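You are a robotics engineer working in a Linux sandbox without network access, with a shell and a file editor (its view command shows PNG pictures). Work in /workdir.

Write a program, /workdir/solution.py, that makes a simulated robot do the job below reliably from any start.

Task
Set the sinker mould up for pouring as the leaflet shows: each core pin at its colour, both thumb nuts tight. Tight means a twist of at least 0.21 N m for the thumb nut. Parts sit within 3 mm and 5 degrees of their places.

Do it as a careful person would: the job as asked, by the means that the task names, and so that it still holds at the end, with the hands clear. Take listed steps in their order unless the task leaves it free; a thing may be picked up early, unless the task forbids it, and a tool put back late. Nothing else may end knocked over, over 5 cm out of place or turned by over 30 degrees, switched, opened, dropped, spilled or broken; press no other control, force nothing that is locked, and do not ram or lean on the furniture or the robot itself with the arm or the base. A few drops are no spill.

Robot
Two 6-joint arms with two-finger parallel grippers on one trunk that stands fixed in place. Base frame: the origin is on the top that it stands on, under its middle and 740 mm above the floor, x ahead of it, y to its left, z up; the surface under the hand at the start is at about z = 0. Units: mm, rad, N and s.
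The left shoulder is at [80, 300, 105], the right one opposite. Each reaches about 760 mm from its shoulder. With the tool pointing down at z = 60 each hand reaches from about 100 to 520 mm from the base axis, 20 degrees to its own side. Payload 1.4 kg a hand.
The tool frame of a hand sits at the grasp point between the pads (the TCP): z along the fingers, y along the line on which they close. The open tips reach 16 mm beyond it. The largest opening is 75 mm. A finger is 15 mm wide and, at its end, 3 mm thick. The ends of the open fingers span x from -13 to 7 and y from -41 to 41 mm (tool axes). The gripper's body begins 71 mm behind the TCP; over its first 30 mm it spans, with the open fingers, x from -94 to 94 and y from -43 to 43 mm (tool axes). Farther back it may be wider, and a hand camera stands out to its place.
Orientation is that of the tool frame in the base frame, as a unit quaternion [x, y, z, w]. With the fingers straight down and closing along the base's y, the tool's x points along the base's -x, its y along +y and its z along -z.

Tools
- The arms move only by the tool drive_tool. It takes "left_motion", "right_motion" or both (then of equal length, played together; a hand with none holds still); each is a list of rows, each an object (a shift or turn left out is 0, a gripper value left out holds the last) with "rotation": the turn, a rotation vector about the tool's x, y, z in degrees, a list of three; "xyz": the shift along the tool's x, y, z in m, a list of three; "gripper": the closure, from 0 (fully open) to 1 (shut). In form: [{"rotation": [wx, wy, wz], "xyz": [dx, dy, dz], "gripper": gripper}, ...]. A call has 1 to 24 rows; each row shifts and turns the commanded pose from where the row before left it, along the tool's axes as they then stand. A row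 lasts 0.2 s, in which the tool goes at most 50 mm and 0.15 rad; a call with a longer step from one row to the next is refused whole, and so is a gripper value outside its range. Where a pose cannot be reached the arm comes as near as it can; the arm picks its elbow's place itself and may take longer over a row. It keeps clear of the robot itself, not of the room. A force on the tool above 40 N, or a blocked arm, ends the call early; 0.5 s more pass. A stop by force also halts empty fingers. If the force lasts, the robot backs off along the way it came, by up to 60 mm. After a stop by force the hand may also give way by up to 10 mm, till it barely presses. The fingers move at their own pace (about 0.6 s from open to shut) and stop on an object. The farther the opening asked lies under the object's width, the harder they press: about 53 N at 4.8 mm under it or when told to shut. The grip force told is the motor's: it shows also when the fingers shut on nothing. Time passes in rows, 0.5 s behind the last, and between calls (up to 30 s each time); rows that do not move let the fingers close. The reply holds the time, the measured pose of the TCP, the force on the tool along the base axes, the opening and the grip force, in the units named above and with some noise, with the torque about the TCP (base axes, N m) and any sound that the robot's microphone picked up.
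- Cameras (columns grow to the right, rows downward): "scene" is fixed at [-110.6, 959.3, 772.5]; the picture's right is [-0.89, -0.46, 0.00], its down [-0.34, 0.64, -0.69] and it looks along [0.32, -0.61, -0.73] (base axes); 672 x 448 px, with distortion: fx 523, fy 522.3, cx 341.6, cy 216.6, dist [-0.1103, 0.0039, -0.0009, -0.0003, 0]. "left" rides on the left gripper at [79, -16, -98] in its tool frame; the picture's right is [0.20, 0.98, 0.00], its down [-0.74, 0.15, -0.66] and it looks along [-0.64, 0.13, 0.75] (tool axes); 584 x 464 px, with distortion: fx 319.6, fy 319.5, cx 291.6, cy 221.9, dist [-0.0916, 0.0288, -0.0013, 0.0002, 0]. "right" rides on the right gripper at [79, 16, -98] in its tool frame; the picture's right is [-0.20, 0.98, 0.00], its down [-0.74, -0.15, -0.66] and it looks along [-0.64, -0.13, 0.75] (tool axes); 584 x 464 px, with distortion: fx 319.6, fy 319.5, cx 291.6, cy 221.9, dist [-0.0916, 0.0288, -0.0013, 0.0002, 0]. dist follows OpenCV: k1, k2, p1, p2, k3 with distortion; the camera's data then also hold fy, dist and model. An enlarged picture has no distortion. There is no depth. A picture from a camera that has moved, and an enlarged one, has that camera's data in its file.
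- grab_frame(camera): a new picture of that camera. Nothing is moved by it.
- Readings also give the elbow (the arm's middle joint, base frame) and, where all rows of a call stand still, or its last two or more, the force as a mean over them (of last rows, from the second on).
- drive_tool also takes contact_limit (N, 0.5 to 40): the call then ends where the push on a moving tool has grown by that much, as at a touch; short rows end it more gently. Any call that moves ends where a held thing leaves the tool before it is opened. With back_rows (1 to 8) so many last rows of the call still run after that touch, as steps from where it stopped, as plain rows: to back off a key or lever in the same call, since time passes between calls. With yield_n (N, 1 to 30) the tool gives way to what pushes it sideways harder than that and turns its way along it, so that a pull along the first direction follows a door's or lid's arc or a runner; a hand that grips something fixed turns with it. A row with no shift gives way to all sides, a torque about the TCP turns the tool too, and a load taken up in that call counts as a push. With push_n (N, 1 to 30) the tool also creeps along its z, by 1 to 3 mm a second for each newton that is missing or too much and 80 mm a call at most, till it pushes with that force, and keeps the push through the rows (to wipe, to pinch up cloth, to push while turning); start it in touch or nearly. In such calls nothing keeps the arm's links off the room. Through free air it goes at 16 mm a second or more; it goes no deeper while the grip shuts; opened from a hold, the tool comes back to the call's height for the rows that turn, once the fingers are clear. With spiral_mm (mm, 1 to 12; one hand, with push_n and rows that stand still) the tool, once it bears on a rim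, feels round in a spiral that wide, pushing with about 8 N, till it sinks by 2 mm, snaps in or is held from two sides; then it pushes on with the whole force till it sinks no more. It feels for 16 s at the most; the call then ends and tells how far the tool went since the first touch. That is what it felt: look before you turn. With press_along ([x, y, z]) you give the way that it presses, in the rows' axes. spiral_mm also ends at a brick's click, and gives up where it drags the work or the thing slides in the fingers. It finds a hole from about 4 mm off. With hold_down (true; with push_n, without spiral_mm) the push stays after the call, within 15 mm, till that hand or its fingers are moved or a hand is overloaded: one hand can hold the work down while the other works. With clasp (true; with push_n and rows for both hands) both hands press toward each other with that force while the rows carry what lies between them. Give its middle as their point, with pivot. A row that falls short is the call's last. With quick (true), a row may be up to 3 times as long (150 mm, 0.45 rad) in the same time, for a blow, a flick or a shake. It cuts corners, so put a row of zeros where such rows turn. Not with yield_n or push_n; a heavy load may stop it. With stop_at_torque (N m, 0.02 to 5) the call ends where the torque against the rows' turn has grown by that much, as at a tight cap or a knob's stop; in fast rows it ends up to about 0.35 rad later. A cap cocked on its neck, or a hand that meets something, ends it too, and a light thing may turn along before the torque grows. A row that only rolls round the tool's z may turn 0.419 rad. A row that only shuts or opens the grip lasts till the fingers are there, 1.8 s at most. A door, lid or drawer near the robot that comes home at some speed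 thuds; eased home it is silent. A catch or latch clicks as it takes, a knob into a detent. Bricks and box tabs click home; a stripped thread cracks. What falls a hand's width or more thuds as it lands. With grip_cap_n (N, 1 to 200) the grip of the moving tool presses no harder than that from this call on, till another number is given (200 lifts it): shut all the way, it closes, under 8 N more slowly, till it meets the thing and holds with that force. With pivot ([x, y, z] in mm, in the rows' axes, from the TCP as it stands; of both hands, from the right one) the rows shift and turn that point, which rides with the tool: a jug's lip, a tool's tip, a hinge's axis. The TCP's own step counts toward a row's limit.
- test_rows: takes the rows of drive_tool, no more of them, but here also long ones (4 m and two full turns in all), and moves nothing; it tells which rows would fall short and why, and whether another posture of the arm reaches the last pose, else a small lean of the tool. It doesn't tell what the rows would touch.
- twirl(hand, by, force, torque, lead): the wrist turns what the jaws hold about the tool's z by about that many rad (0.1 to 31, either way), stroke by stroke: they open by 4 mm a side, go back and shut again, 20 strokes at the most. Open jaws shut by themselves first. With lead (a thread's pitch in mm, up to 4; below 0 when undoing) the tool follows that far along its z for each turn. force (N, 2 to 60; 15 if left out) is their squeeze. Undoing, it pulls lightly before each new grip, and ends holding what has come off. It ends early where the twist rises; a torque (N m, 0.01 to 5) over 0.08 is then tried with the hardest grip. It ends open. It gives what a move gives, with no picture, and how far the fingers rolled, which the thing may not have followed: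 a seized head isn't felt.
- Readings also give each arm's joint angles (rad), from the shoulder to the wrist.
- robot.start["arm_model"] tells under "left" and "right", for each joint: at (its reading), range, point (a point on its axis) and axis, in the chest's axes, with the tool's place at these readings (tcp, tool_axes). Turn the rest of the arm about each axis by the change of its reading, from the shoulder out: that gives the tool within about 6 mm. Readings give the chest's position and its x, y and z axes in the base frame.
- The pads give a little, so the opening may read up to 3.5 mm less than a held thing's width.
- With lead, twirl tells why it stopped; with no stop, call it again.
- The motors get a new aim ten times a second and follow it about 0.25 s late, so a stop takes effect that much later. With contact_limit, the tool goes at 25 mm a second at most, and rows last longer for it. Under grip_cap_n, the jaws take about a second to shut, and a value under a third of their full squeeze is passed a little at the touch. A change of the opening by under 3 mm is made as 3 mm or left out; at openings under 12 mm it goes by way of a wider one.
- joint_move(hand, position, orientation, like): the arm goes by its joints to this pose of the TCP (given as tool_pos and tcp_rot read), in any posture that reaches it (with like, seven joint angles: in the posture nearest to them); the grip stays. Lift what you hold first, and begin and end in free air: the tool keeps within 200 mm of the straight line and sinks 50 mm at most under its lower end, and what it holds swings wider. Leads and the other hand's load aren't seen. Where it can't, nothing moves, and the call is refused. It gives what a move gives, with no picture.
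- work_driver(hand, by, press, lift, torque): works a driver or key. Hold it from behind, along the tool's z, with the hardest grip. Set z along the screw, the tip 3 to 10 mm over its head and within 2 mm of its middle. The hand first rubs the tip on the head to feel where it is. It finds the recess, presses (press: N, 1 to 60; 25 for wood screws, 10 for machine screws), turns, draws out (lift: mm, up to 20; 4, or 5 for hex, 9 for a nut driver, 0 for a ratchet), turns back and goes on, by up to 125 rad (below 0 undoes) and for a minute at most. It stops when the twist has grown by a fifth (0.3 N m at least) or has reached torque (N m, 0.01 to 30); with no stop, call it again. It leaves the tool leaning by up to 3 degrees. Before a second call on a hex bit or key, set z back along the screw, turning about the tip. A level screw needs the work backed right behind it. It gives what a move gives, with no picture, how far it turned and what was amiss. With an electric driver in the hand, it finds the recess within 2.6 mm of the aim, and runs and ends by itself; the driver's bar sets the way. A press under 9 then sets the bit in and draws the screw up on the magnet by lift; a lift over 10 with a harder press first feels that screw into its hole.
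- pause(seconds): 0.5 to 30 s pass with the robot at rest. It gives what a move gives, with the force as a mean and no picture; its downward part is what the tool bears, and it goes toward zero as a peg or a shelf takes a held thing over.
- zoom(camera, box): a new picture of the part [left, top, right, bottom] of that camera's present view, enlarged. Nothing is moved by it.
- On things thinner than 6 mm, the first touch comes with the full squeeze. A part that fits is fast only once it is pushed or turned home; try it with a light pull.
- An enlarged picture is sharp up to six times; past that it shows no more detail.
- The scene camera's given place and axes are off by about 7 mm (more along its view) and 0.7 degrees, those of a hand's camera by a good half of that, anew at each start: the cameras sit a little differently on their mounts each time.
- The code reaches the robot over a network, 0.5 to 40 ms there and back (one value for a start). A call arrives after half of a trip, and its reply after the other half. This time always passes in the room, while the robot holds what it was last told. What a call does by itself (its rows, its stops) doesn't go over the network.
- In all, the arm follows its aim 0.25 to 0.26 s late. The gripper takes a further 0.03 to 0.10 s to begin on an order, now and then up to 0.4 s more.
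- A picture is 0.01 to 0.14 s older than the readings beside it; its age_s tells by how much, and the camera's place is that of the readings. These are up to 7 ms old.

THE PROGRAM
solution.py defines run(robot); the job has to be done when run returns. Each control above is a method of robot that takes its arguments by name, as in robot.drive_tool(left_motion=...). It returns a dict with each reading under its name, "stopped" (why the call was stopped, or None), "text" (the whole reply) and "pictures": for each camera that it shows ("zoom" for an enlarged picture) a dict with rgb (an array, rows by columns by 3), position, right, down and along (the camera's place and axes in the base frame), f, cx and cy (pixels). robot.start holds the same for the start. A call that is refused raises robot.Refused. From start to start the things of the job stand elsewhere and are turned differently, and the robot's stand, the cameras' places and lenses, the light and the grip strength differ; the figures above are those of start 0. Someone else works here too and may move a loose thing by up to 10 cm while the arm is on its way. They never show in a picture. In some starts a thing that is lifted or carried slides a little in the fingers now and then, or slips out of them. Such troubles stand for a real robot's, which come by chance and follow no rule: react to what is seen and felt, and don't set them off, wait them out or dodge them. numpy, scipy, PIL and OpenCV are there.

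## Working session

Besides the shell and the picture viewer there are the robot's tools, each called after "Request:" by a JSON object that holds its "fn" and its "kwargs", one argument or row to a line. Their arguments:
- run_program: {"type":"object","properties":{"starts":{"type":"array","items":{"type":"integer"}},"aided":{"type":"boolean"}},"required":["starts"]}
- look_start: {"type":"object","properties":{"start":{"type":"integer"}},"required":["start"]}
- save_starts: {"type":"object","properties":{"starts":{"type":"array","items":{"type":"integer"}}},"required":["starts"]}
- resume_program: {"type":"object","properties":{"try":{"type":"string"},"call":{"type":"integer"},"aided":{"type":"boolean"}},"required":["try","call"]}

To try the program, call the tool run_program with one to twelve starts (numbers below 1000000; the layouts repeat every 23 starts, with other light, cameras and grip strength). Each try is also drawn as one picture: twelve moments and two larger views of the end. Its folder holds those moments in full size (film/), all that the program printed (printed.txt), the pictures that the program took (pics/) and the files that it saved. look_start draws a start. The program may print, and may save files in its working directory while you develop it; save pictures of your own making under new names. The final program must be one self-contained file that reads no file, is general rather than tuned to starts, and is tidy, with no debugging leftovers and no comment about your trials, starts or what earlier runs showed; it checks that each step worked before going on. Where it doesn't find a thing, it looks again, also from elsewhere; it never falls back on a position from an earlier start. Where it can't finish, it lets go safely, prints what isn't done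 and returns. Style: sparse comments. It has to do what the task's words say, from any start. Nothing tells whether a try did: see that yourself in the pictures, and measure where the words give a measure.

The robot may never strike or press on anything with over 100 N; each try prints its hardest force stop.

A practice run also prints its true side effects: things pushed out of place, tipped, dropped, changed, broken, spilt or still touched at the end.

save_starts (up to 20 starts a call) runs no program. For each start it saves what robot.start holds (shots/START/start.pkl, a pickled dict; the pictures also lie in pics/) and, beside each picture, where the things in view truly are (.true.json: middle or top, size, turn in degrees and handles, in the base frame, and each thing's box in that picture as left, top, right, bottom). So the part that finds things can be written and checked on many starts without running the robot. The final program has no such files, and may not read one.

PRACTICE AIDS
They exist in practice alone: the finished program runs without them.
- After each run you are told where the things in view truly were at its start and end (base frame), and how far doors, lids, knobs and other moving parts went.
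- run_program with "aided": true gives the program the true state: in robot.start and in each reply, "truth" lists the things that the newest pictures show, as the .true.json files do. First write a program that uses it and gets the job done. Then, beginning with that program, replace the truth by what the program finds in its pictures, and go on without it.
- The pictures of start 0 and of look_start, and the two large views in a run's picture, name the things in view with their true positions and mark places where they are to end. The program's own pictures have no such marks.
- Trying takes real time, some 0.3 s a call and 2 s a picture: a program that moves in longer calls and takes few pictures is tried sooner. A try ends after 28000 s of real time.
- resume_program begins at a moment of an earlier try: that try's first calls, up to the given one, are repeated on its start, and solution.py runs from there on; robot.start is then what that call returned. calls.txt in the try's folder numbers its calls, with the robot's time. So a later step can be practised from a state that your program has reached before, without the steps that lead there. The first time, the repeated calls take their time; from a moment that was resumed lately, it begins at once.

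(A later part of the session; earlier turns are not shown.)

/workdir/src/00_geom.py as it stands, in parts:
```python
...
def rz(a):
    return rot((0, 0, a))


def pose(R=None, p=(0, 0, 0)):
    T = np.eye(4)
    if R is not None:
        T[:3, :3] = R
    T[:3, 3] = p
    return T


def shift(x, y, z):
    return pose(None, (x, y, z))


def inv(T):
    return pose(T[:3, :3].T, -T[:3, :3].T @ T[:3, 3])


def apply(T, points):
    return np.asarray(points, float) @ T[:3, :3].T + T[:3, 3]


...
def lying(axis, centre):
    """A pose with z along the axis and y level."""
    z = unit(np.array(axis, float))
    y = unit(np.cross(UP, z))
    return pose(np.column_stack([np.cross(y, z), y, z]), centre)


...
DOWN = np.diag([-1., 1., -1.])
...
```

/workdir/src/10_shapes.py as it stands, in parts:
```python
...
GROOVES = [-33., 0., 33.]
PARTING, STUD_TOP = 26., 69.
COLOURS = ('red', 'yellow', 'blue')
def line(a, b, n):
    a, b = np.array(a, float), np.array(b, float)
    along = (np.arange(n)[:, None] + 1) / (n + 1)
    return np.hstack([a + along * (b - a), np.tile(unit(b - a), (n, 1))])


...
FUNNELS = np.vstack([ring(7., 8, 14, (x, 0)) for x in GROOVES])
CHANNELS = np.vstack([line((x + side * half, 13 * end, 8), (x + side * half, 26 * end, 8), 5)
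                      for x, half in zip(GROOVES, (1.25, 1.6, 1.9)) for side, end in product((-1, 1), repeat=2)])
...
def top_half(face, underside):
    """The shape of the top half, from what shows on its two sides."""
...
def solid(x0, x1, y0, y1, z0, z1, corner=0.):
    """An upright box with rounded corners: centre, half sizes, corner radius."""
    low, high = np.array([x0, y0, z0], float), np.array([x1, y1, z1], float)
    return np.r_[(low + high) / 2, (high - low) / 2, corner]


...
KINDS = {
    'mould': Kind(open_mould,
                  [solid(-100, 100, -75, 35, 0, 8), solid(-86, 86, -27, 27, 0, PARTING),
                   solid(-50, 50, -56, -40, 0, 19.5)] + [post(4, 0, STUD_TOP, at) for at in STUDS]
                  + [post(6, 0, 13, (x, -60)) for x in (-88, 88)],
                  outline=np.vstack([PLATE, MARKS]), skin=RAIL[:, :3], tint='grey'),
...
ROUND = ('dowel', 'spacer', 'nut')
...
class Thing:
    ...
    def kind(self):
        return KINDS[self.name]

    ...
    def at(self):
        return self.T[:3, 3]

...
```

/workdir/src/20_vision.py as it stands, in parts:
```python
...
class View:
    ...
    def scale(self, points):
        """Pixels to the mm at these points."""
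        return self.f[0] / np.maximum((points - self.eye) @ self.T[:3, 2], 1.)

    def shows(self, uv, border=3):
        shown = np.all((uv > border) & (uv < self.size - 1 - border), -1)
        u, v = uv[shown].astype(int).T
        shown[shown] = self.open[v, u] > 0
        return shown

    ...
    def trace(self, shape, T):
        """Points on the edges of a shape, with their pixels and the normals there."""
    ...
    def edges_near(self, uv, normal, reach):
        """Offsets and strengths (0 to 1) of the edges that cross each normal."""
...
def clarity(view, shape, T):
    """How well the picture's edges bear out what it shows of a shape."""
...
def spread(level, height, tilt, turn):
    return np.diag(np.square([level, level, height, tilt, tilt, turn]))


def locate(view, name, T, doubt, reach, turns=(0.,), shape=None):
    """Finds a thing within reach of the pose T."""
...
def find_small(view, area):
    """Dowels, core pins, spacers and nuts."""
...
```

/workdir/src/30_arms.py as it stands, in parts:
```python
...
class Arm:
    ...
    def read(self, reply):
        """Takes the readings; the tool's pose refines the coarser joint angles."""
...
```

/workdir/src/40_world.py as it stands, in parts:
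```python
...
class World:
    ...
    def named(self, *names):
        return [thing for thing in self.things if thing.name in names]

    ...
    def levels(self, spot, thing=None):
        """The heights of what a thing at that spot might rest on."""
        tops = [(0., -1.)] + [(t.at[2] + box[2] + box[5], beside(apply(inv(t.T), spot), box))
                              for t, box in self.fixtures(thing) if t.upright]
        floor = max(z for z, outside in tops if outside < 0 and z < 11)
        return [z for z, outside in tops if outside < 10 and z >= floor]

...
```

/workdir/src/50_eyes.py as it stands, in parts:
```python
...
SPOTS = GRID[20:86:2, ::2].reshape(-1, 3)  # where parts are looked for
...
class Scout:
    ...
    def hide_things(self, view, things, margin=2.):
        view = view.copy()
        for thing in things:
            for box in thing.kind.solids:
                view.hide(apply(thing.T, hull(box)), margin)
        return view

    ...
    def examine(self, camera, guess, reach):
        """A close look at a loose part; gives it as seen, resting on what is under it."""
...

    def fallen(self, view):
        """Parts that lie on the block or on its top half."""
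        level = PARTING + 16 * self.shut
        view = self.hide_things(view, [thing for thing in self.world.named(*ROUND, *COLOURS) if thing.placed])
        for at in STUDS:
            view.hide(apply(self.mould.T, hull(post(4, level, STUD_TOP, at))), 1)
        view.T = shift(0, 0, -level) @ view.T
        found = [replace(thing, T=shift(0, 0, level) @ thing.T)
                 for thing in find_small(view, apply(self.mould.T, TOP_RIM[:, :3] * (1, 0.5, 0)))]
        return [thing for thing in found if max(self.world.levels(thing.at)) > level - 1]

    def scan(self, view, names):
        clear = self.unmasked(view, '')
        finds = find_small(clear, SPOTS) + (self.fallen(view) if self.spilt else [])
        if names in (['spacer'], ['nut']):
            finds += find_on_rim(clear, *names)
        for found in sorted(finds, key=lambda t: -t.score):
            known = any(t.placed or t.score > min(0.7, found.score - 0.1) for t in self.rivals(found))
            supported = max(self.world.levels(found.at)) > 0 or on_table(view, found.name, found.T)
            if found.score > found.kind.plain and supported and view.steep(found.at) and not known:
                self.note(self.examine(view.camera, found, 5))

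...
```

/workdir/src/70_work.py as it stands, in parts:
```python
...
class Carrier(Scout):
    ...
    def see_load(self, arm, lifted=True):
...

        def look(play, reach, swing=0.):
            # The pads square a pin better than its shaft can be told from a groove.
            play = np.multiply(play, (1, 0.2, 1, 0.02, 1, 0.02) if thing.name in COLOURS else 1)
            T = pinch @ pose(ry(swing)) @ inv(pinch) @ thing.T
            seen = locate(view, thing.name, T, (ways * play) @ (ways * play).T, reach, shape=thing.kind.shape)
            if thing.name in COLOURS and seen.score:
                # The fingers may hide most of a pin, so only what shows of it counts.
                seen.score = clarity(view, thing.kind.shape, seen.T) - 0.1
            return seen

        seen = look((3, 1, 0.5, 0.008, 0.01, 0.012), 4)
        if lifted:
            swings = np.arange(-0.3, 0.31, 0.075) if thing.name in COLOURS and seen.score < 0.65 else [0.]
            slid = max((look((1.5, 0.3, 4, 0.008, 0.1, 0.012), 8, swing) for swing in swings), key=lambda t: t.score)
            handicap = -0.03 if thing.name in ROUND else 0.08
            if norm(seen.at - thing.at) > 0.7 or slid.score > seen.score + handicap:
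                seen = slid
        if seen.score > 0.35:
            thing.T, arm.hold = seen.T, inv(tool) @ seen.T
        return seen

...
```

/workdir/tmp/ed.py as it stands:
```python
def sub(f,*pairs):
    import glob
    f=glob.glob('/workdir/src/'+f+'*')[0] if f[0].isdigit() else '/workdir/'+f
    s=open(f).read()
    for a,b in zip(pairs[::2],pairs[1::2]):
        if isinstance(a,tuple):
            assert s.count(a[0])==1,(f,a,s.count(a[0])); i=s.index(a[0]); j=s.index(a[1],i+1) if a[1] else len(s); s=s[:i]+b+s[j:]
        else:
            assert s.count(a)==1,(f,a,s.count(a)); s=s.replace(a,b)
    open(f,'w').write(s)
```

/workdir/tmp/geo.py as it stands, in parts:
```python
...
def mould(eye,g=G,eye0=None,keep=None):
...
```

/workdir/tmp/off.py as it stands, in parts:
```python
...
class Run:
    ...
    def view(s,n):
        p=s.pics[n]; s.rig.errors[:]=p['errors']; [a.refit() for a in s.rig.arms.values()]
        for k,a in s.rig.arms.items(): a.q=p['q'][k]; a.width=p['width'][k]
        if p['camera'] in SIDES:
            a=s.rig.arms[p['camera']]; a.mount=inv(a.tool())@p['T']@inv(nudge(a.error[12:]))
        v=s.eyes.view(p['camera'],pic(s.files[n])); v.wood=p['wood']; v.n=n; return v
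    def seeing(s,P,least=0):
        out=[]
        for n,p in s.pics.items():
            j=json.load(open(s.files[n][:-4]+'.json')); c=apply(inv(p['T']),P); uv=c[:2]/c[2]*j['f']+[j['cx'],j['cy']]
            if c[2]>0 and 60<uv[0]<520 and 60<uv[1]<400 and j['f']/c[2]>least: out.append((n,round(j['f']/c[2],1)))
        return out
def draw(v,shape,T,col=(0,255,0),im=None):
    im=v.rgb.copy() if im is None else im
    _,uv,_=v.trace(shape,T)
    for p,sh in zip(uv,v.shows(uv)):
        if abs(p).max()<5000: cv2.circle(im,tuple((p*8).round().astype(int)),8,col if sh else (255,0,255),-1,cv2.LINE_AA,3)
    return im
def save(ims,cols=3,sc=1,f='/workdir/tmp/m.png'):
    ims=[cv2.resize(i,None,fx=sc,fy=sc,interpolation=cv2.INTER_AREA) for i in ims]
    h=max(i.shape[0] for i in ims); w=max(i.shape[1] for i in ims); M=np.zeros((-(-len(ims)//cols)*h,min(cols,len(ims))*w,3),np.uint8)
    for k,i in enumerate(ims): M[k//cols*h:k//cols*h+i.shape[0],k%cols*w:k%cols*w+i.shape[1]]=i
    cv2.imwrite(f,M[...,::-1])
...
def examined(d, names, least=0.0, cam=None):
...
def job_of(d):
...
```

View /workdir/tmp/m.png

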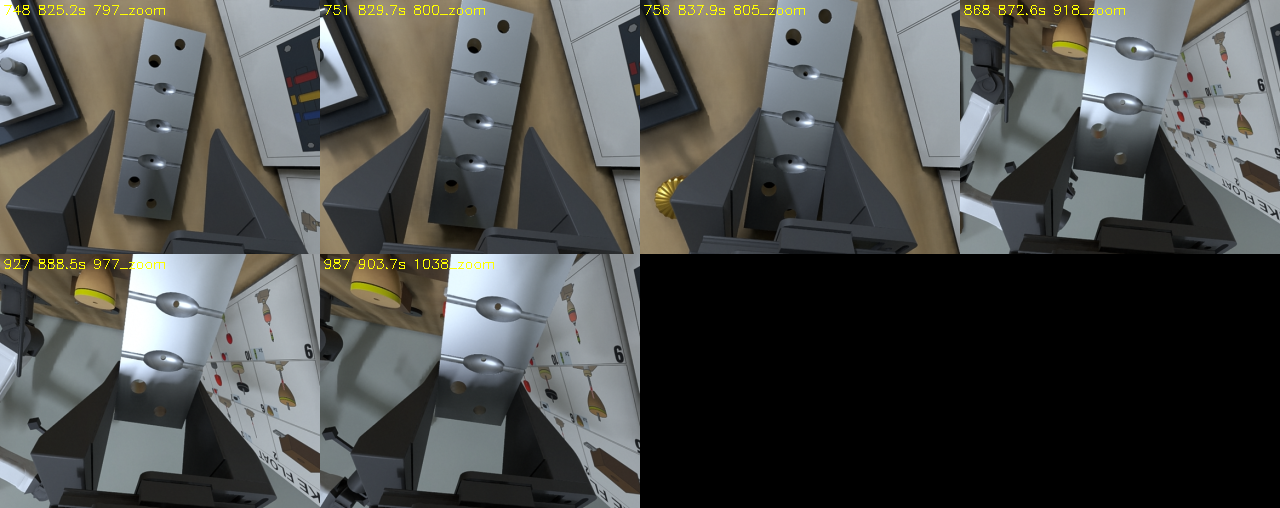

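```bash
cd /workdir && cat > tmp/e.py <<'E'
from ed import sub
sub('70',
"def look(play, reach, swing=0.):", "def look(play, reach, swing=0., slide=0.):",
"@ inv(pinch) @ thing.T\n", "@ inv(pinch) @ thing.T @ shift(slide, 0, 0)\n",
"            slid = max((look((1.5, 0.3, 4, 0.008, 0.1, 0.012), 8, swing) for swing in swings), key=lambda t: t.score)\n",
"""            slides = np.arange(-54, 55, 6) if thing.name == 'top' and seen.score < 0.55 else [0.]
            slid = max((look((1.5, 0.3, 4, 0.008, 0.1, 0.012), 8, *way) for way in product(swings, slides)),
                       key=lambda t: t.score)
""")
sub('50',
("    def fallen(self, view):", "        view = self.hide_things(view, [thing for thing in self.world.named(*ROUND, *COLOURS)"),
'''    def fallen(self, view, level):
        """Parts that lie that high on the mould."""
''',
"        finds = find_small(clear, SPOTS) + (self.fallen(view) if self.spilt else [])\n",
"""        finds = find_small(clear, SPOTS)
        if self.spilt:
            finds += self.fallen(view, RAIL_TOP) + self.fallen(view, PARTING + 16 * self.shut)
""")
sub('10', "PARTING, STUD_TOP = 26., 69.", "RAIL_TOP, PARTING, STUD_TOP = 19.5, 26., 69.", "solid(-50, 50, -56, -40, 0, 19.5)", "solid(-50, 50, -56, -40, 0, RAIL_TOP)")
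E
cd tmp && python e.py && cd ..; for s in 131 150; do echo == $s; n=$(grep -n DROP runs/036_start$s/log.txt | cut -d: -f1); tail -n +$n runs/036_start$s/log.txt | grep -E "DROP|TROUBLE in install|LOSE|plan |STOPPED|LOOK_FOR|examine left (red|blue)" | sed -E 's/ z \[[^]]*\] q .*//' | cut -c1-150 | head -32; done; cat > tmp/t.py <<'E'
exec(open('/workdir/tmp/off.py').read())
ims=[]
for r,n,name,G,S,sc in examined('/workdir/runs/036_start146',['top'],.5):
    if not 750<n<800: continue
    v=r.view(n)
    b=max((locate(v,'top',shift(*S[:3,3])@pose(rz(a)),spread(5,3,.05,.2),3,np.arange(-.2,.21,.02)) for a in np.arange(0,6.28,.39)),key=lambda t:t.score)
    print(n,b.score,[round(clarity(v,top_half(FUNNELS,CHANNELS),s),2) for s in (b.T,b.T@pose(DOWN))])
    if len(ims)<2: ims.append(draw(v,KINDS['top'].shape,b.T@pose(DOWN)))
for s,P in ((131,(236,276,26)),(150,(150,390,19))):
    r=Run(f'/workdir/runs/036_start{s}'); c=[n for n,sc in r.seeing(np.array(P,float),1.8) if r.pics[n]['camera']=='left']; ims.append(r.view(c[-1]).rgb); print(c[-5:])
save(ims,2,.9)
E
python tmp/t.py
```

```text
== 131
[539 608s] DROP 21.11 [ -6.37  18.63 104.81]
[541 610s] TROUBLE in install dropped
[544 613s] LOSE top[308.2 258.5 120. ] z[-0.03 -0.01  1.  ] s0.78
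[574 662s] TROUBLE in install a core pin has left its groove
[576 662s] plan red[241.7 283.5  26. ] z[ 1. -0.  0.] s0.80 [-33. -45.  26.] left 2.53 slack 0 grasp [ 0. 90. 18.  0.  0.  0.]
[579 667s] examine left red[241.7 283.5  26. ] z[ 1. -0.  0.] s0.80 -> red[243.1 265.3  26.9] z[0.99 0.08 0.07] s0.70
[581 667s] plan blue[241.7 217.5  26. ] z[ 1. -0.  0.] s0.87 [ 33. -45.  26.] left 2.25 slack 0 grasp [ 0. 90. 18.  0.  0.  0.]
[584 672s] examine left blue[241.7 217.5  26. ] z[ 1. -0.  0.] s0.87 -> blue[235.6 217.2  26.1] z[ 1.   -0.02  0.01] s0.72
[587 678s] examine left blue[235.6 217.2  26.1] z[ 1.   -0.02  0.01] s0.87 -> blue[235.6 217.4  26.1] z[ 1.   -0.02  0.01] s0.81
[639 712s] plan red[243.1 265.3  26.9] z[0.99 0.08 0.07] s0.80 [-33. -45.  26.] left 12.64 slack 1 grasp [68. 80. 18.  1.  0.  0.]
[643 719s] examine left red[243.1 265.3  26.9] z[0.99 0.08 0.07] s0.80 -> red[242.  264.7  27.1] z[0.99 0.08 0.08] s0.72
[646 726s] examine left red[242.  264.7  27.1] z[0.99 0.08 0.08] s0.80 -> red[242.3 264.6  26.1] z[1.   0.08 0.01] s0.72
[668 726s] LOSE red[242.3 264.6  26.1] z[1.   0.08 0.01] s0.80
[719 822s] TROUBLE in install there is no way to take the red
[719 822s] plan top[390.7 243.2  18.9] z[ 0.02 -0.03  1.  ] s0.74 [ 0.  0. 89.] left 2.89 slack 0 grasp [  0. -10.  18.   0.   0.   0.]
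[724 870s] plan top[395.  244.    8.9] z[ 0.01  0.01 -1.  ] s0.74 [ 0.  0. 89.] left 27.56 slack 1 grasp [  0.   -34.38  18.     1.   180.     0.  ]
[813 917s] plan top[380. 190.  86.] z[-0. -1.  0.] s0.74 [ 0.  0. 89.] left 24.89 slack 0 grasp [  0.   -34.38  26.     1.    90.     0.  ]
[934 964s] plan top[380. 190.  86.] z[-0.87 -0.5   0.  ] s0.91 [ 0.  0. 89.] left 18.93 slack 0 grasp [  0.   -34.38  18.     1.     0.     0.  ]
[1063 1010s] plan top[350. 100.   8.] z[0. 0. 1.] s0.91 [ 0.  0. 89.] left 0.97 slack 0 grasp [ 0.  0. 18.  0.  0.  0.]
[1221 1048s] LOOK_FOR red
[1294 1104s] examine left red[248.3 275.4   6.5] z[0.99 0.04 0.13] s0.45 -> red[243.6 269.8  16.2] z[ 0.98  0.16 -0.12] s0.55
[1334 1136s] examine left blue[215.9 220.5   6.7] z[-0.06 -1.   -0.07] s0.45 -> blue[217.8 218.4  14.6] z[-0.    1.    0.01] s0.00
[1435 1219s] LOSE red[243.6 269.8  16.2] z[ 0.98  0.16 -0.12] s0.55
[1465 1281s] TROUBLE in install there is no way to take the red
[1465 1281s] LOOK_FOR red
[1928 1905s] TROUBLE in install no red is to be seen
[1928 1905s] LOOK_FOR red
[2380 2413s] TROUBLE in install no red is to be seen
[2380 2413s] LOOK_FOR red
[2875 2840s] TROUBLE in install no red is to be seen
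[2875 2840s] LOOK_FOR red
[3326 3242s] TROUBLE in install no red is to be seen
== 150
[385 472s] DROP 36.33 [-1.5  32.07 94.77]
[387 474s] TROUBLE in install dropped
[390 477s] LOSE top[263.5 409.2 108.7] z[-0.01  0.    1.  ] s0.88
[395 480s] examine left blue[139.9 373.1   5.6] z[0.95 0.14 0.27] s0.51 -> blue[142.1 373.5  10.7] z[0.95 0.14 0.29] s0.77
[416 522s] TROUBLE in install a core pin has left its groove
[424 522s] plan yellow[186.2 409.2  26. ] z[1.   0.01 0.  ] s0.72 [  0. -45.  26.] left 0.66 slack 0 grasp [ 0. 90. 18.  0.  0.  0.]
[477 583s] plan blue[186.5 376.2  26. ] z[1.   0.01 0.  ] s0.83 [ 33. -45.  26.] left 3.63 slack 0 grasp [ 0. 90. 18.  0.  0.  0.]
[481 586s] examine left blue[186.5 376.2  26. ] z[1.   0.01 0.  ] s0.83 -> blue[184.4 389.   26.7] z[-0.99 -0.16 -0.05] s0.00
[483 590s] LOSE blue[186.5 376.2  26. ] z[1.   0.01 0.  ] s0.83
[490 600s] examine left blue[140.1 371.6   4.7] z[0.98 0.05 0.2 ] s0.55 -> blue[139.6 376.4  10.5] z[0.95 0.14 0.28] s0.58
[528 630s] examine left blue[139.  373.7   5.3] z[0.96 0.13 0.27] s0.72 -> blue[141.6 374.6  10.8] z[0.95 0.14 0.29] s0.76
[535 630s] plan blue[141.6 374.6  10.8] z[0.95 0.14 0.29] s0.76 [ 33. -45.  26.] left 8.42 slack 0 grasp [ 0. 80. 18.  0.  0.  0.]
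[540 651s] examine left blue[141.6 374.6  10.8] z[0.95 0.14 0.29] s0.76 -> blue[143.5 373.4   6.6] z[ 1.    0.09 -0.01] s0.69
[580 651s] LOSE blue[143.5 373.4   6.6] z[ 1.    0.09 -0.01] s0.76
[587 666s] examine left blue[140.6 368.6   5.7] z[0.96 0.09 0.25] s0.55 -> blue[140.6 373.1  10.7] z[0.95 0.14 0.28] s0.59
[614 686s] TROUBLE in install there is no way to take the blue
[614 686s] LOOK_FOR blue
[724 844s] examine left blue[139.5 375.8   6.2] z[0.95 0.15 0.27] s0.87 -> blue[140.9 375.7  10.8] z[0.95 0.15 0.29] s0.73
[730 844s] plan blue[140.9 375.7  10.8] z[0.95 0.15 0.29] s0.73 [ 33. -45.  26.] left 7.81 slack 0 grasp [ 0. 80. 18.  0.  0.  0.]
[736 861s] examine left blue[140.9 375.7  10.8] z[0.95 0.15 0.29] s0.73 -> blue[139.8 373.5  10.6] z[0.95 0.14 0.28] s0.70
[741 870s] examine left blue[139.8 373.5  10.6] z[0.95 0.14 0.28] s0.73 -> blue[141.2 373.5   6.7] z[ 0.99  0.1  -0.01] s0.68
[781 870s] LOSE blue[141.2 373.5   6.7] z[ 0.99  0.1  -0.01] s0.73
[786 881s] examine left blue[140.1 373.3   5.8] z[0.97 0.09 0.21] s0.58 -> blue[139.7 376.3  10.7] z[0.95 0.15 0.28] s0.58
[832 918s] TROUBLE in install there is no way to take the blue
[832 918s] LOOK_FOR blue
[973 1092s] plan blue[139.7 376.3  10.7] z[0.95 0.15 0.28] s0.58 [ 33. -45.  26.] left 7.79 slack 0 grasp [ 0. 80. 18.  0.  0.  0.]
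[976 1109s] examine left blue[139.7 376.3  10.7] z[0.95 0.15 0.28] s0.58 -> blue[139.4 373.9  10.6] z[0.95 0.14 0.28] s0.69
[979 1115s] examine left blue[139.4 373.9  10.6] z[0.95 0.14 0.28] s0.69 -> blue[144.6 373.8   6.6] z[0.99 0.1  0.01] s0.70
[1019 1115s] LOSE blue[144.6 373.8   6.6] z[0.99 0.1  0.01] s0.70
[1026 1131s] examine left blue[140.6 368.6   6.2] z[0.96 0.09 0.25] s0.55 -> blue[140.6 372.5  10.7] z[0.95 0.14 0.28] s0.60
[1029 1131s] TROUBLE in install there is no way to take the blue
[1035 1131s] plan blue[140.6 372.5  10.7] z[0.95 0.14 0.28] s0.60 [ 33. -45.  26.] left 8.43 slack 0 grasp [ 0. 80. 18.  0.  0.  0.]
760 0.7510952312383223 [np.float64(0.34), np.float64(0.17)]
765 0.7387225076293945 [np.float64(0.32), np.float64(0.22)]
791 0.7136903196554532 [np.float64(0.27), np.float64(0.58)]
794 0.7421837688201819 [np.float64(0.32), np.float64(0.67)]
797 0.7400953286062412 [np.float64(0.34), np.float64(0.52)]
[3897, 3900, 4050, 4059, 4132]
[1445, 1447, 1471, 1474, 1519]
```

View /workdir/tmp/m.png

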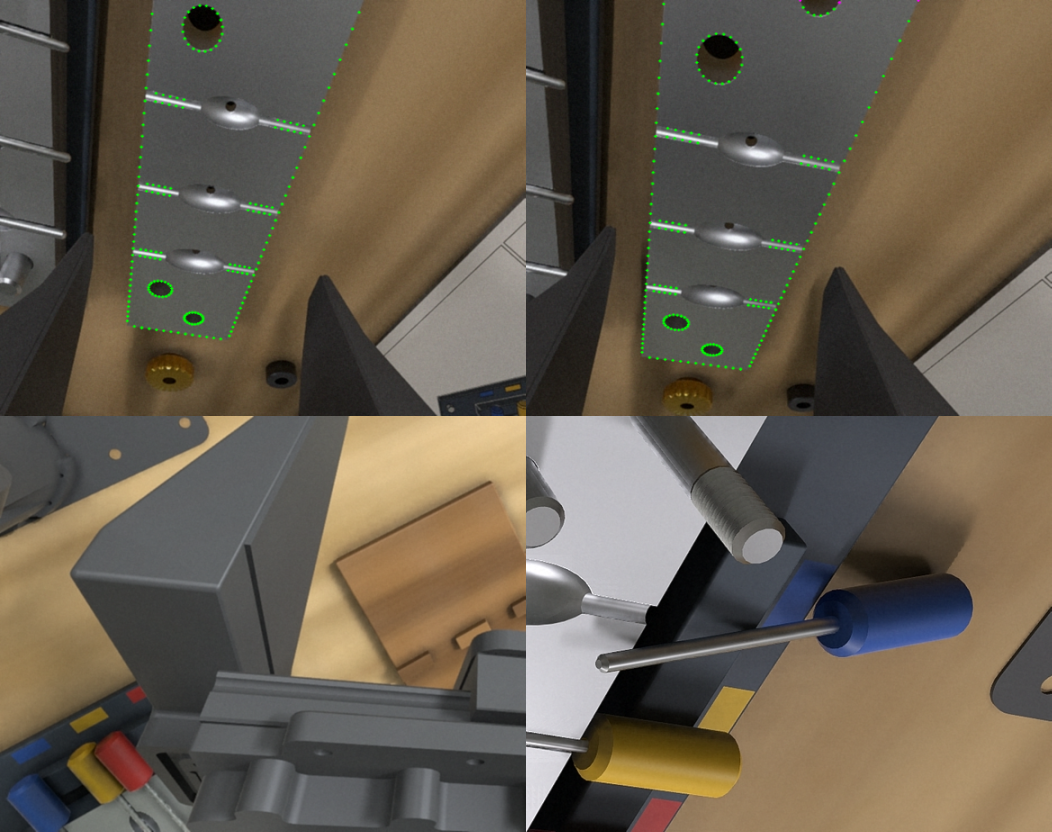

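```bash
cd /workdir && cat > tmp/e.py <<'E'
from ed import sub
sub('20',
"def pitched(view, pin, levels):", "def pitched(view, pin, levels, mould):",
"key=lambda thing: thing.score - 0.1 * abs(thing.T[2, 2]))", "key=lambda thing: thing.score - 0.1 * abs(thing.T[2, 2]) - 0.3 * runs_through(thing, mould))",
"def pitched(", '''def runs_through(pin, mould):
    shaft = apply(inv(mould.T) @ pin.T, line((0, 0, 17), (0, 0, 80), 10)[:, :3])
    return any(np.all(abs(shaft - box[:3]) < box[3:6] - 3, 1).any() for box in mould.kind.solids)


def pitched(''')
sub('50', "pitched(view, seen, self.world.levels(seen.at))", "pitched(view, seen, self.world.levels(seen.at), self.mould)")
E
cd tmp && python e.py && cd .. && cat > tmp/t.py <<'E'
exec(open('/workdir/tmp/off.py').read())
LN=np.vstack([line((x,12,8),(x,26,8),8) for x in GROOVES])
def grooved(v,T):
    _,uv,nm=v.trace(lambda e:LN,T); sh=v.shows(uv)
    if sh.sum()<6: return -1
    o,s=v.edges_near(uv[sh],nm[sh],1.5*v.scale(T[:3,3])); return s.max(1).mean()
for d in sorted(glob.glob('/workdir/runs/036_*')):
    out=[]
    for r,n,name,G,S,sc in examined(d,['top'],.55):
        if S[2,3]>22: continue
        v=r.view(n)
        b=max((locate(v,'top',shift(*S[:3,3])@pose(rz(a)),spread(5,3,.08,.2),3,np.arange(-.2,.21,.02)) for a in np.arange(0,6.28,.39)),key=lambda t:t.score)
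        out.append('%d:%.2f f%.2f c%.2f G%.2f'%(n,b.score,*[clarity(v,top_half(FUNNELS,CHANNELS),s) for s in (b.T,b.T@pose(DOWN))],grooved(v,b.T)))
    print(d[-3:],' | '.join(out),flush=True)
j=job_of('/workdir/runs/036_start150'); r=Run('/workdir/runs/036_start150')
for n in (540,741,979):
    v=r.view(n); j.view_of=lambda *a:v
    s=j.examine('left',Thing('blue',lying((.95,.14,.29),(140.6,374,10.8))),20 if n==540 else 6); print(n,s.at,s.T[:3,2],s.score)
j=job_of('/workdir/runs/036_start131'); r=Run('/workdir/runs/036_start131'); k=0
for n,sc in r.seeing(np.array((240,275,26.)),1.5):
    if 1221<n<1900 and 'zoom' in r.files[n] and k<8:
        v=r.view(n); k+=1; print(n,sc,[(t.name,t.at.round(),round(t.score,2)) for t in j.fallen(v,RAIL_TOP) if t.score>.45][:3])
E
timeout 570 python tmp/t.py
```

```text
116 543:0.79 f0.58 c0.13 G0.18 | 546:0.80 f0.55 c0.18 G0.26 | 576:0.80 f0.59 c0.16 G0.16 | 579:0.80 f0.53 c0.19 G0.26 | 612:0.79 f0.30 c0.56 G1.00 | 615:0.79 f0.29 c0.55 G1.00 | 618:0.79 f0.27 c0.41 G1.00 | 748:0.80 f0.32 c0.58 G1.00 | 751:0.80 f0.29 c0.63 G0.99 | 1112:0.47 f0.28 c0.32 G1.00 | 1116:0.81 f0.34 c0.78 G1.00 | 1120:0.82 f0.32 c0.72 G1.00 | 1367:0.80 f0.61 c0.16 G0.19 | 1373:0.80 f0.58 c0.18 G0.22
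122 543:0.81 f0.59 c0.18 G0.31 | 546:0.83 f0.57 c0.21 G0.37 | 961:0.84 f0.62 c0.21 G0.31 | 964:0.82 f0.61 c0.21 G0.43
131 523:0.78 f0.80 c0.12 G0.20 | 528:0.78 f0.74 c0.12 G0.22 | 724:0.68 f0.31 c0.32 G1.00 | 727:0.73 f0.35 c0.67 G1.00 | 730:0.72 f0.36 c0.54 G1.00 | 1066:0.70 f0.55 c0.14 G0.20 | 1070:0.72 f0.54 c0.16 G0.39
146 428:0.79 f0.73 c0.13 G0.22 | 431:0.76 f0.66 c0.17 G0.31 | 760:0.75 f0.34 c0.15 G1.00 | 765:0.74 f0.32 c0.23 G1.00 | 791:0.71 f0.28 c0.58 G0.99 | 794:0.74 f0.32 c0.67 G0.99 | 797:0.74 f0.33 c0.52 G0.99 | 1130:0.74 f0.58 c0.21 G0.43 | 1133:0.76 f0.61 c0.24 G0.53
148 410:0.86 f0.63 c0.17 G0.26 | 413:0.84 f0.60 c0.17 G0.30 | 725:0.84 f0.60 c0.16 G0.21 | 728:0.83 f0.57 c0.21 G0.26 | 1091:0.83 f0.72 c0.14 G0.11 | 1094:0.82 f0.70 c0.18 G0.18
150 368:0.88 f0.67 c0.23 G0.40 | 371:0.86 f0.65 c0.17 G0.29 | 374:0.86 f0.61 c0.22 G0.37
540 [139.75 373.78  10.61] [0.95 0.14 0.28] 0.6981067781801231
741 [139.67 373.9   10.61] [0.95 0.14 0.28] 0.6919427276067429
979 [133.94 374.77  16.69] [0.98 0.12 0.15] 0.5293865351989936
1228 1.9 [('red', array([243., 265.,  25.]), np.float64(0.78)), ('red', array([243., 265.,  25.]), np.float64(0.79))]
1274 2.0 [('dowel', array([307., 278.,  25.]), np.float64(0.5)), ('dowel', array([300., 263.,  25.]), np.float64(0.47)), ('red', array([242., 266.,  24.]), np.float64(0.63))]
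1276 5.4 [('dowel', array([307., 279.,  24.]), np.float64(0.46)), ('red', array([242., 266.,  24.]), np.float64(0.63)), ('red', array([244., 265.,  26.]), np.float64(0.69))]
1278 5.4 [('dowel', array([307., 278.,  25.]), np.float64(0.48)), ('red', array([242., 265.,  25.]), np.float64(0.45)), ('red', array([242., 266.,  24.]), np.float64(0.66))]
1290 5.3 [('red', array([242., 265.,  26.]), np.float64(0.85)), ('red', array([242., 265.,  25.]), np.float64(0.75))]
1294 4.9 [('dowel', array([307., 277.,  25.]), np.float64(0.51)), ('dowel', array([300., 262.,  24.]), np.float64(0.46)), ('red', array([242., 265.,  24.]), np.float64(0.72))]
1311 1.5 [('dowel', array([321., 294.,  25.]), np.float64(0.52)), ('spacer', array([319., 299.,  24.]), np.float64(0.51)), ('red', array([242., 263.,  26.]), np.float64(0.75))]
1315 4.8 [('red', array([243., 263.,  25.]), np.float64(0.85)), ('red', array([243., 264.,  25.]), np.float64(0.84))]
```

```bash
cd /workdir && ls && cat build.sh && wc -l src/*.py && grep -n "def faced" -A45 src/20_vision.py && grep -n "GROOVES\|FUNNELS\|CHANNELS" src/*.py
```

```text
build.sh
dev
old
pics
runs
shots
solution.py
solution_033.py
src
src_018
src_022
src_024
src_025
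src_026
src_028
src_029
src_031
src_032
src_033
start0
tmp
#!/bin/bash
# build.sh [dev tails...]
cat src/*.py > solution.py
if [ $# -gt 0 ]; then cat dev/log.py >> solution.py; for t in "$@"; do cat dev/$t.py >> solution.py; done; fi
python -m pyflakes solution.py 2>/dev/null | head; python -c "import ast;ast.parse(open('solution.py').read())"
   145 src/00_geom.py
   371 src/10_shapes.py
   364 src/20_vision.py
   290 src/30_arms.py
   182 src/40_world.py
   389 src/50_eyes.py
   219 src/60_plan.py
   260 src/70_work.py
   382 src/80_job.py
  2602 total
306:def faced(view, T):
307-    """The pose of a top half, turned over if the picture shows its other side."""
308-    eye = apply(inv(T), view.eye)
309-    if edge_on(eye):
310-        return T
311-    face, underside = (T, T @ pose(DOWN))[::1 if eye[2] > 0 else -1]
312-    funnels, channels = (clarity(view, top_half(FUNNELS, CHANNELS), side) for side in (face, underside))
313-    return underside if channels > max(0.3, 0.6 * funnels) else face
314-
315-
316-def runs_through(pin, mould):
317-    shaft = apply(inv(mould.T) @ pin.T, line((0, 0, 17), (0, 0, 80), 10)[:, :3])
318-    return any(np.all(abs(shaft - box[:3]) < box[3:6] - 3, 1).any() for box in mould.kind.solids)
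319-
320-
321-def pitched(view, pin, levels, mould):
322-    """A pin at the slope that fits best, its handle as high as it is or on a level near that."""
323-    axis, uv = unit(pin.T[:3, 2] * (1, 1, 0)), view.project(pin.at)
324-    levels = {round(z) for z in (pin.underside, *levels) if abs(z - pin.underside) < 11}
325-    poses = [lying(axis + slope * UP, view.at_height(uv, level + pin.kind.rest + 15 * abs(slope)))
326-             for level in levels for slope in np.arange(-0.2 * (level > 4), 0.33, 0.05)]
327-    return max((locate(view, pin.name, T, spread(5, 0.05, 0.01, 0.03), 4, (-0.02, 0, 0.02)) for T in poses),
328-               key=lambda thing: thing.score - 0.1 * abs(thing.T[2, 2]) - 0.3 * runs_through(thing, mould))
329-
330-
331-def find_lying_dowels(view, area):
332-    guesses = [lying(axis, centre - 3 * UP) for centre, axis in view.blobs('grey', 8, 50, 450)]
333-    matches = (lying(T[:3, 0], T[:3, 3])
334-               for T in outlines(view, LYING_DOWEL, area, 1.2, np.arange(0, np.pi, 0.16), 0.28))
335-    guesses += islice((T for T in matches if looks_right(view, 'dowel', T)), 12)
336-    found = [locate(view, 'dowel', T, spread(10, 0.5, 0.01, 0.3), 6, np.arange(-0.6, 0.61, 0.12)) for T in guesses]
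337-    return [thing for thing in found if view.shows(view.project(thing.span)).mean() > 0.8]
338-
339-
340-def find_on_rim(view, name):
341-    """Spacers or nuts that stand on their rims and show a face."""
342-    r = KINDS[name].grasp.width / 2
343-    found = [max((locate(view, name, lying(rz(turn)[:, 0], centre), spread(10, 0.5, 0.01, 1), 6,
344-                         np.arange(-0.75, 0.8, 0.15)) for turn in np.arange(4) * np.pi / 2),
345-                 key=lambda thing: thing.score)
346-             for centre, _ in view.blobs(KINDS[name].tint, r, r * r, 5 * r * r)]
347-    return [thing for thing in found if abs(unit(view.eye - thing.at) @ thing.T[:3, 2]) > 0.3
348-            and view.shows(view.project(thing.span)).mean() > 0.8]
349-
350-
351-def find_small(view, area):
src/10_shapes.py:7:GROOVES = [-33., 0., 33.]
src/10_shapes.py:79:MARKS = np.vstack([frame(x - 9.05, x + 9.05, -73.45, -65.35, 8.35, 2.6) for x in GROOVES])
src/10_shapes.py:86:FUNNELS = np.vstack([ring(7., 8, 14, (x, 0)) for x in GROOVES])
src/10_shapes.py:87:CHANNELS = np.vstack([line((x + side * half, 13 * end, 8), (x + side * half, 26 * end, 8), 5)
src/10_shapes.py:88:                      for x, half in zip(GROOVES, (1.25, 1.6, 1.9)) for side, end in product((-1, 1), repeat=2)])
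src/10_shapes.py:89:TOP_FACE = np.vstack([TOP_RIM, TOP_HOLES, FUNNELS])
src/10_shapes.py:90:TOP_UNDERSIDE = np.vstack([TOP_RIM, TOP_HOLES, CHANNELS])
src/10_shapes.py:113:                      + [((x - 7, -63, 19), (x + 7, -27, 33)) for x in GROOVES])
src/20_vision.py:312:    funnels, channels = (clarity(view, top_half(FUNNELS, CHANNELS), side) for side in (face, underside))
src/80_job.py:36:            'core pins': [Thing(colour, lying((0, 1, 0), (x, -45, PARTING))) for colour, x in zip(colours, GROOVES)],
src/80_job.py:58:        spots = [apply(self.mould.T, frame(x - 6, x + 6, -71, -68, 8.4, 2)[:, :3]) for x in GROOVES]
```

```bash
cd /workdir; ls tmp; cat tmp/t.py
```

```text
body.py
caps.py
det.py
dw.py
e.py
ed.py
f.sh
fake.py
geo.pkl
geo.py
geo2.pkl
geo2.py
holds.pkl
kerr.pkl
kerr.py
kerr2.py
lay.py
lint.py
log.pkl
log.txt
ly.pkl
m.png
m1.png
m2.png
map.png
meas.py
mont.py
off.py
pics.py
pins.py
smoke.py
t.py
t2.py
t3.py
why.py
wood.py
wr.py
exec(open('/workdir/tmp/off.py').read())
LN=np.vstack([line((x,12,8),(x,26,8),8) for x in GROOVES])
def grooved(v,T):
    _,uv,nm=v.trace(lambda e:LN,T); sh=v.shows(uv)
    if sh.sum()<6: return -1
    o,s=v.edges_near(uv[sh],nm[sh],1.5*v.scale(T[:3,3])); return s.max(1).mean()
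for d in sorted(glob.glob('/workdir/runs/036_*')):
    out=[]
    for r,n,name,G,S,sc in examined(d,['top'],.55):
        if S[2,3]>22: continue
        v=r.view(n)
        b=max((locate(v,'top',shift(*S[:3,3])@pose(rz(a)),spread(5,3,.08,.2),3,np.arange(-.2,.21,.02)) for a in np.arange(0,6.28,.39)),key=lambda t:t.score)
        out.append('%d:%.2f f%.2f c%.2f G%.2f'%(n,b.score,*[clarity(v,top_half(FUNNELS,CHANNELS),s) for s in (b.T,b.T@pose(DOWN))],grooved(v,b.T)))
    print(d[-3:],' | '.join(out),flush=True)
j=job_of('/workdir/runs/036_start150'); r=Run('/workdir/runs/036_start150')
for n in (540,741,979):
    v=r.view(n); j.view_of=lambda *a:v
    s=j.examine('left',Thing('blue',lying((.95,.14,.29),(140.6,374,10.8))),20 if n==540 else 6); print(n,s.at,s.T[:3,2],s.score)
j=job_of('/workdir/runs/036_start131'); r=Run('/workdir/runs/036_start131'); k=0
for n,sc in r.seeing(np.array((240,275,26.)),1.5):
    if 1221<n<1900 and 'zoom' in r.files[n] and k<8:
        v=r.view(n); k+=1; print(n,sc,[(t.name,t.at.round(),round(t.score,2)) for t in j.fallen(v,RAIL_TOP) if t.score>.45][:3])
```

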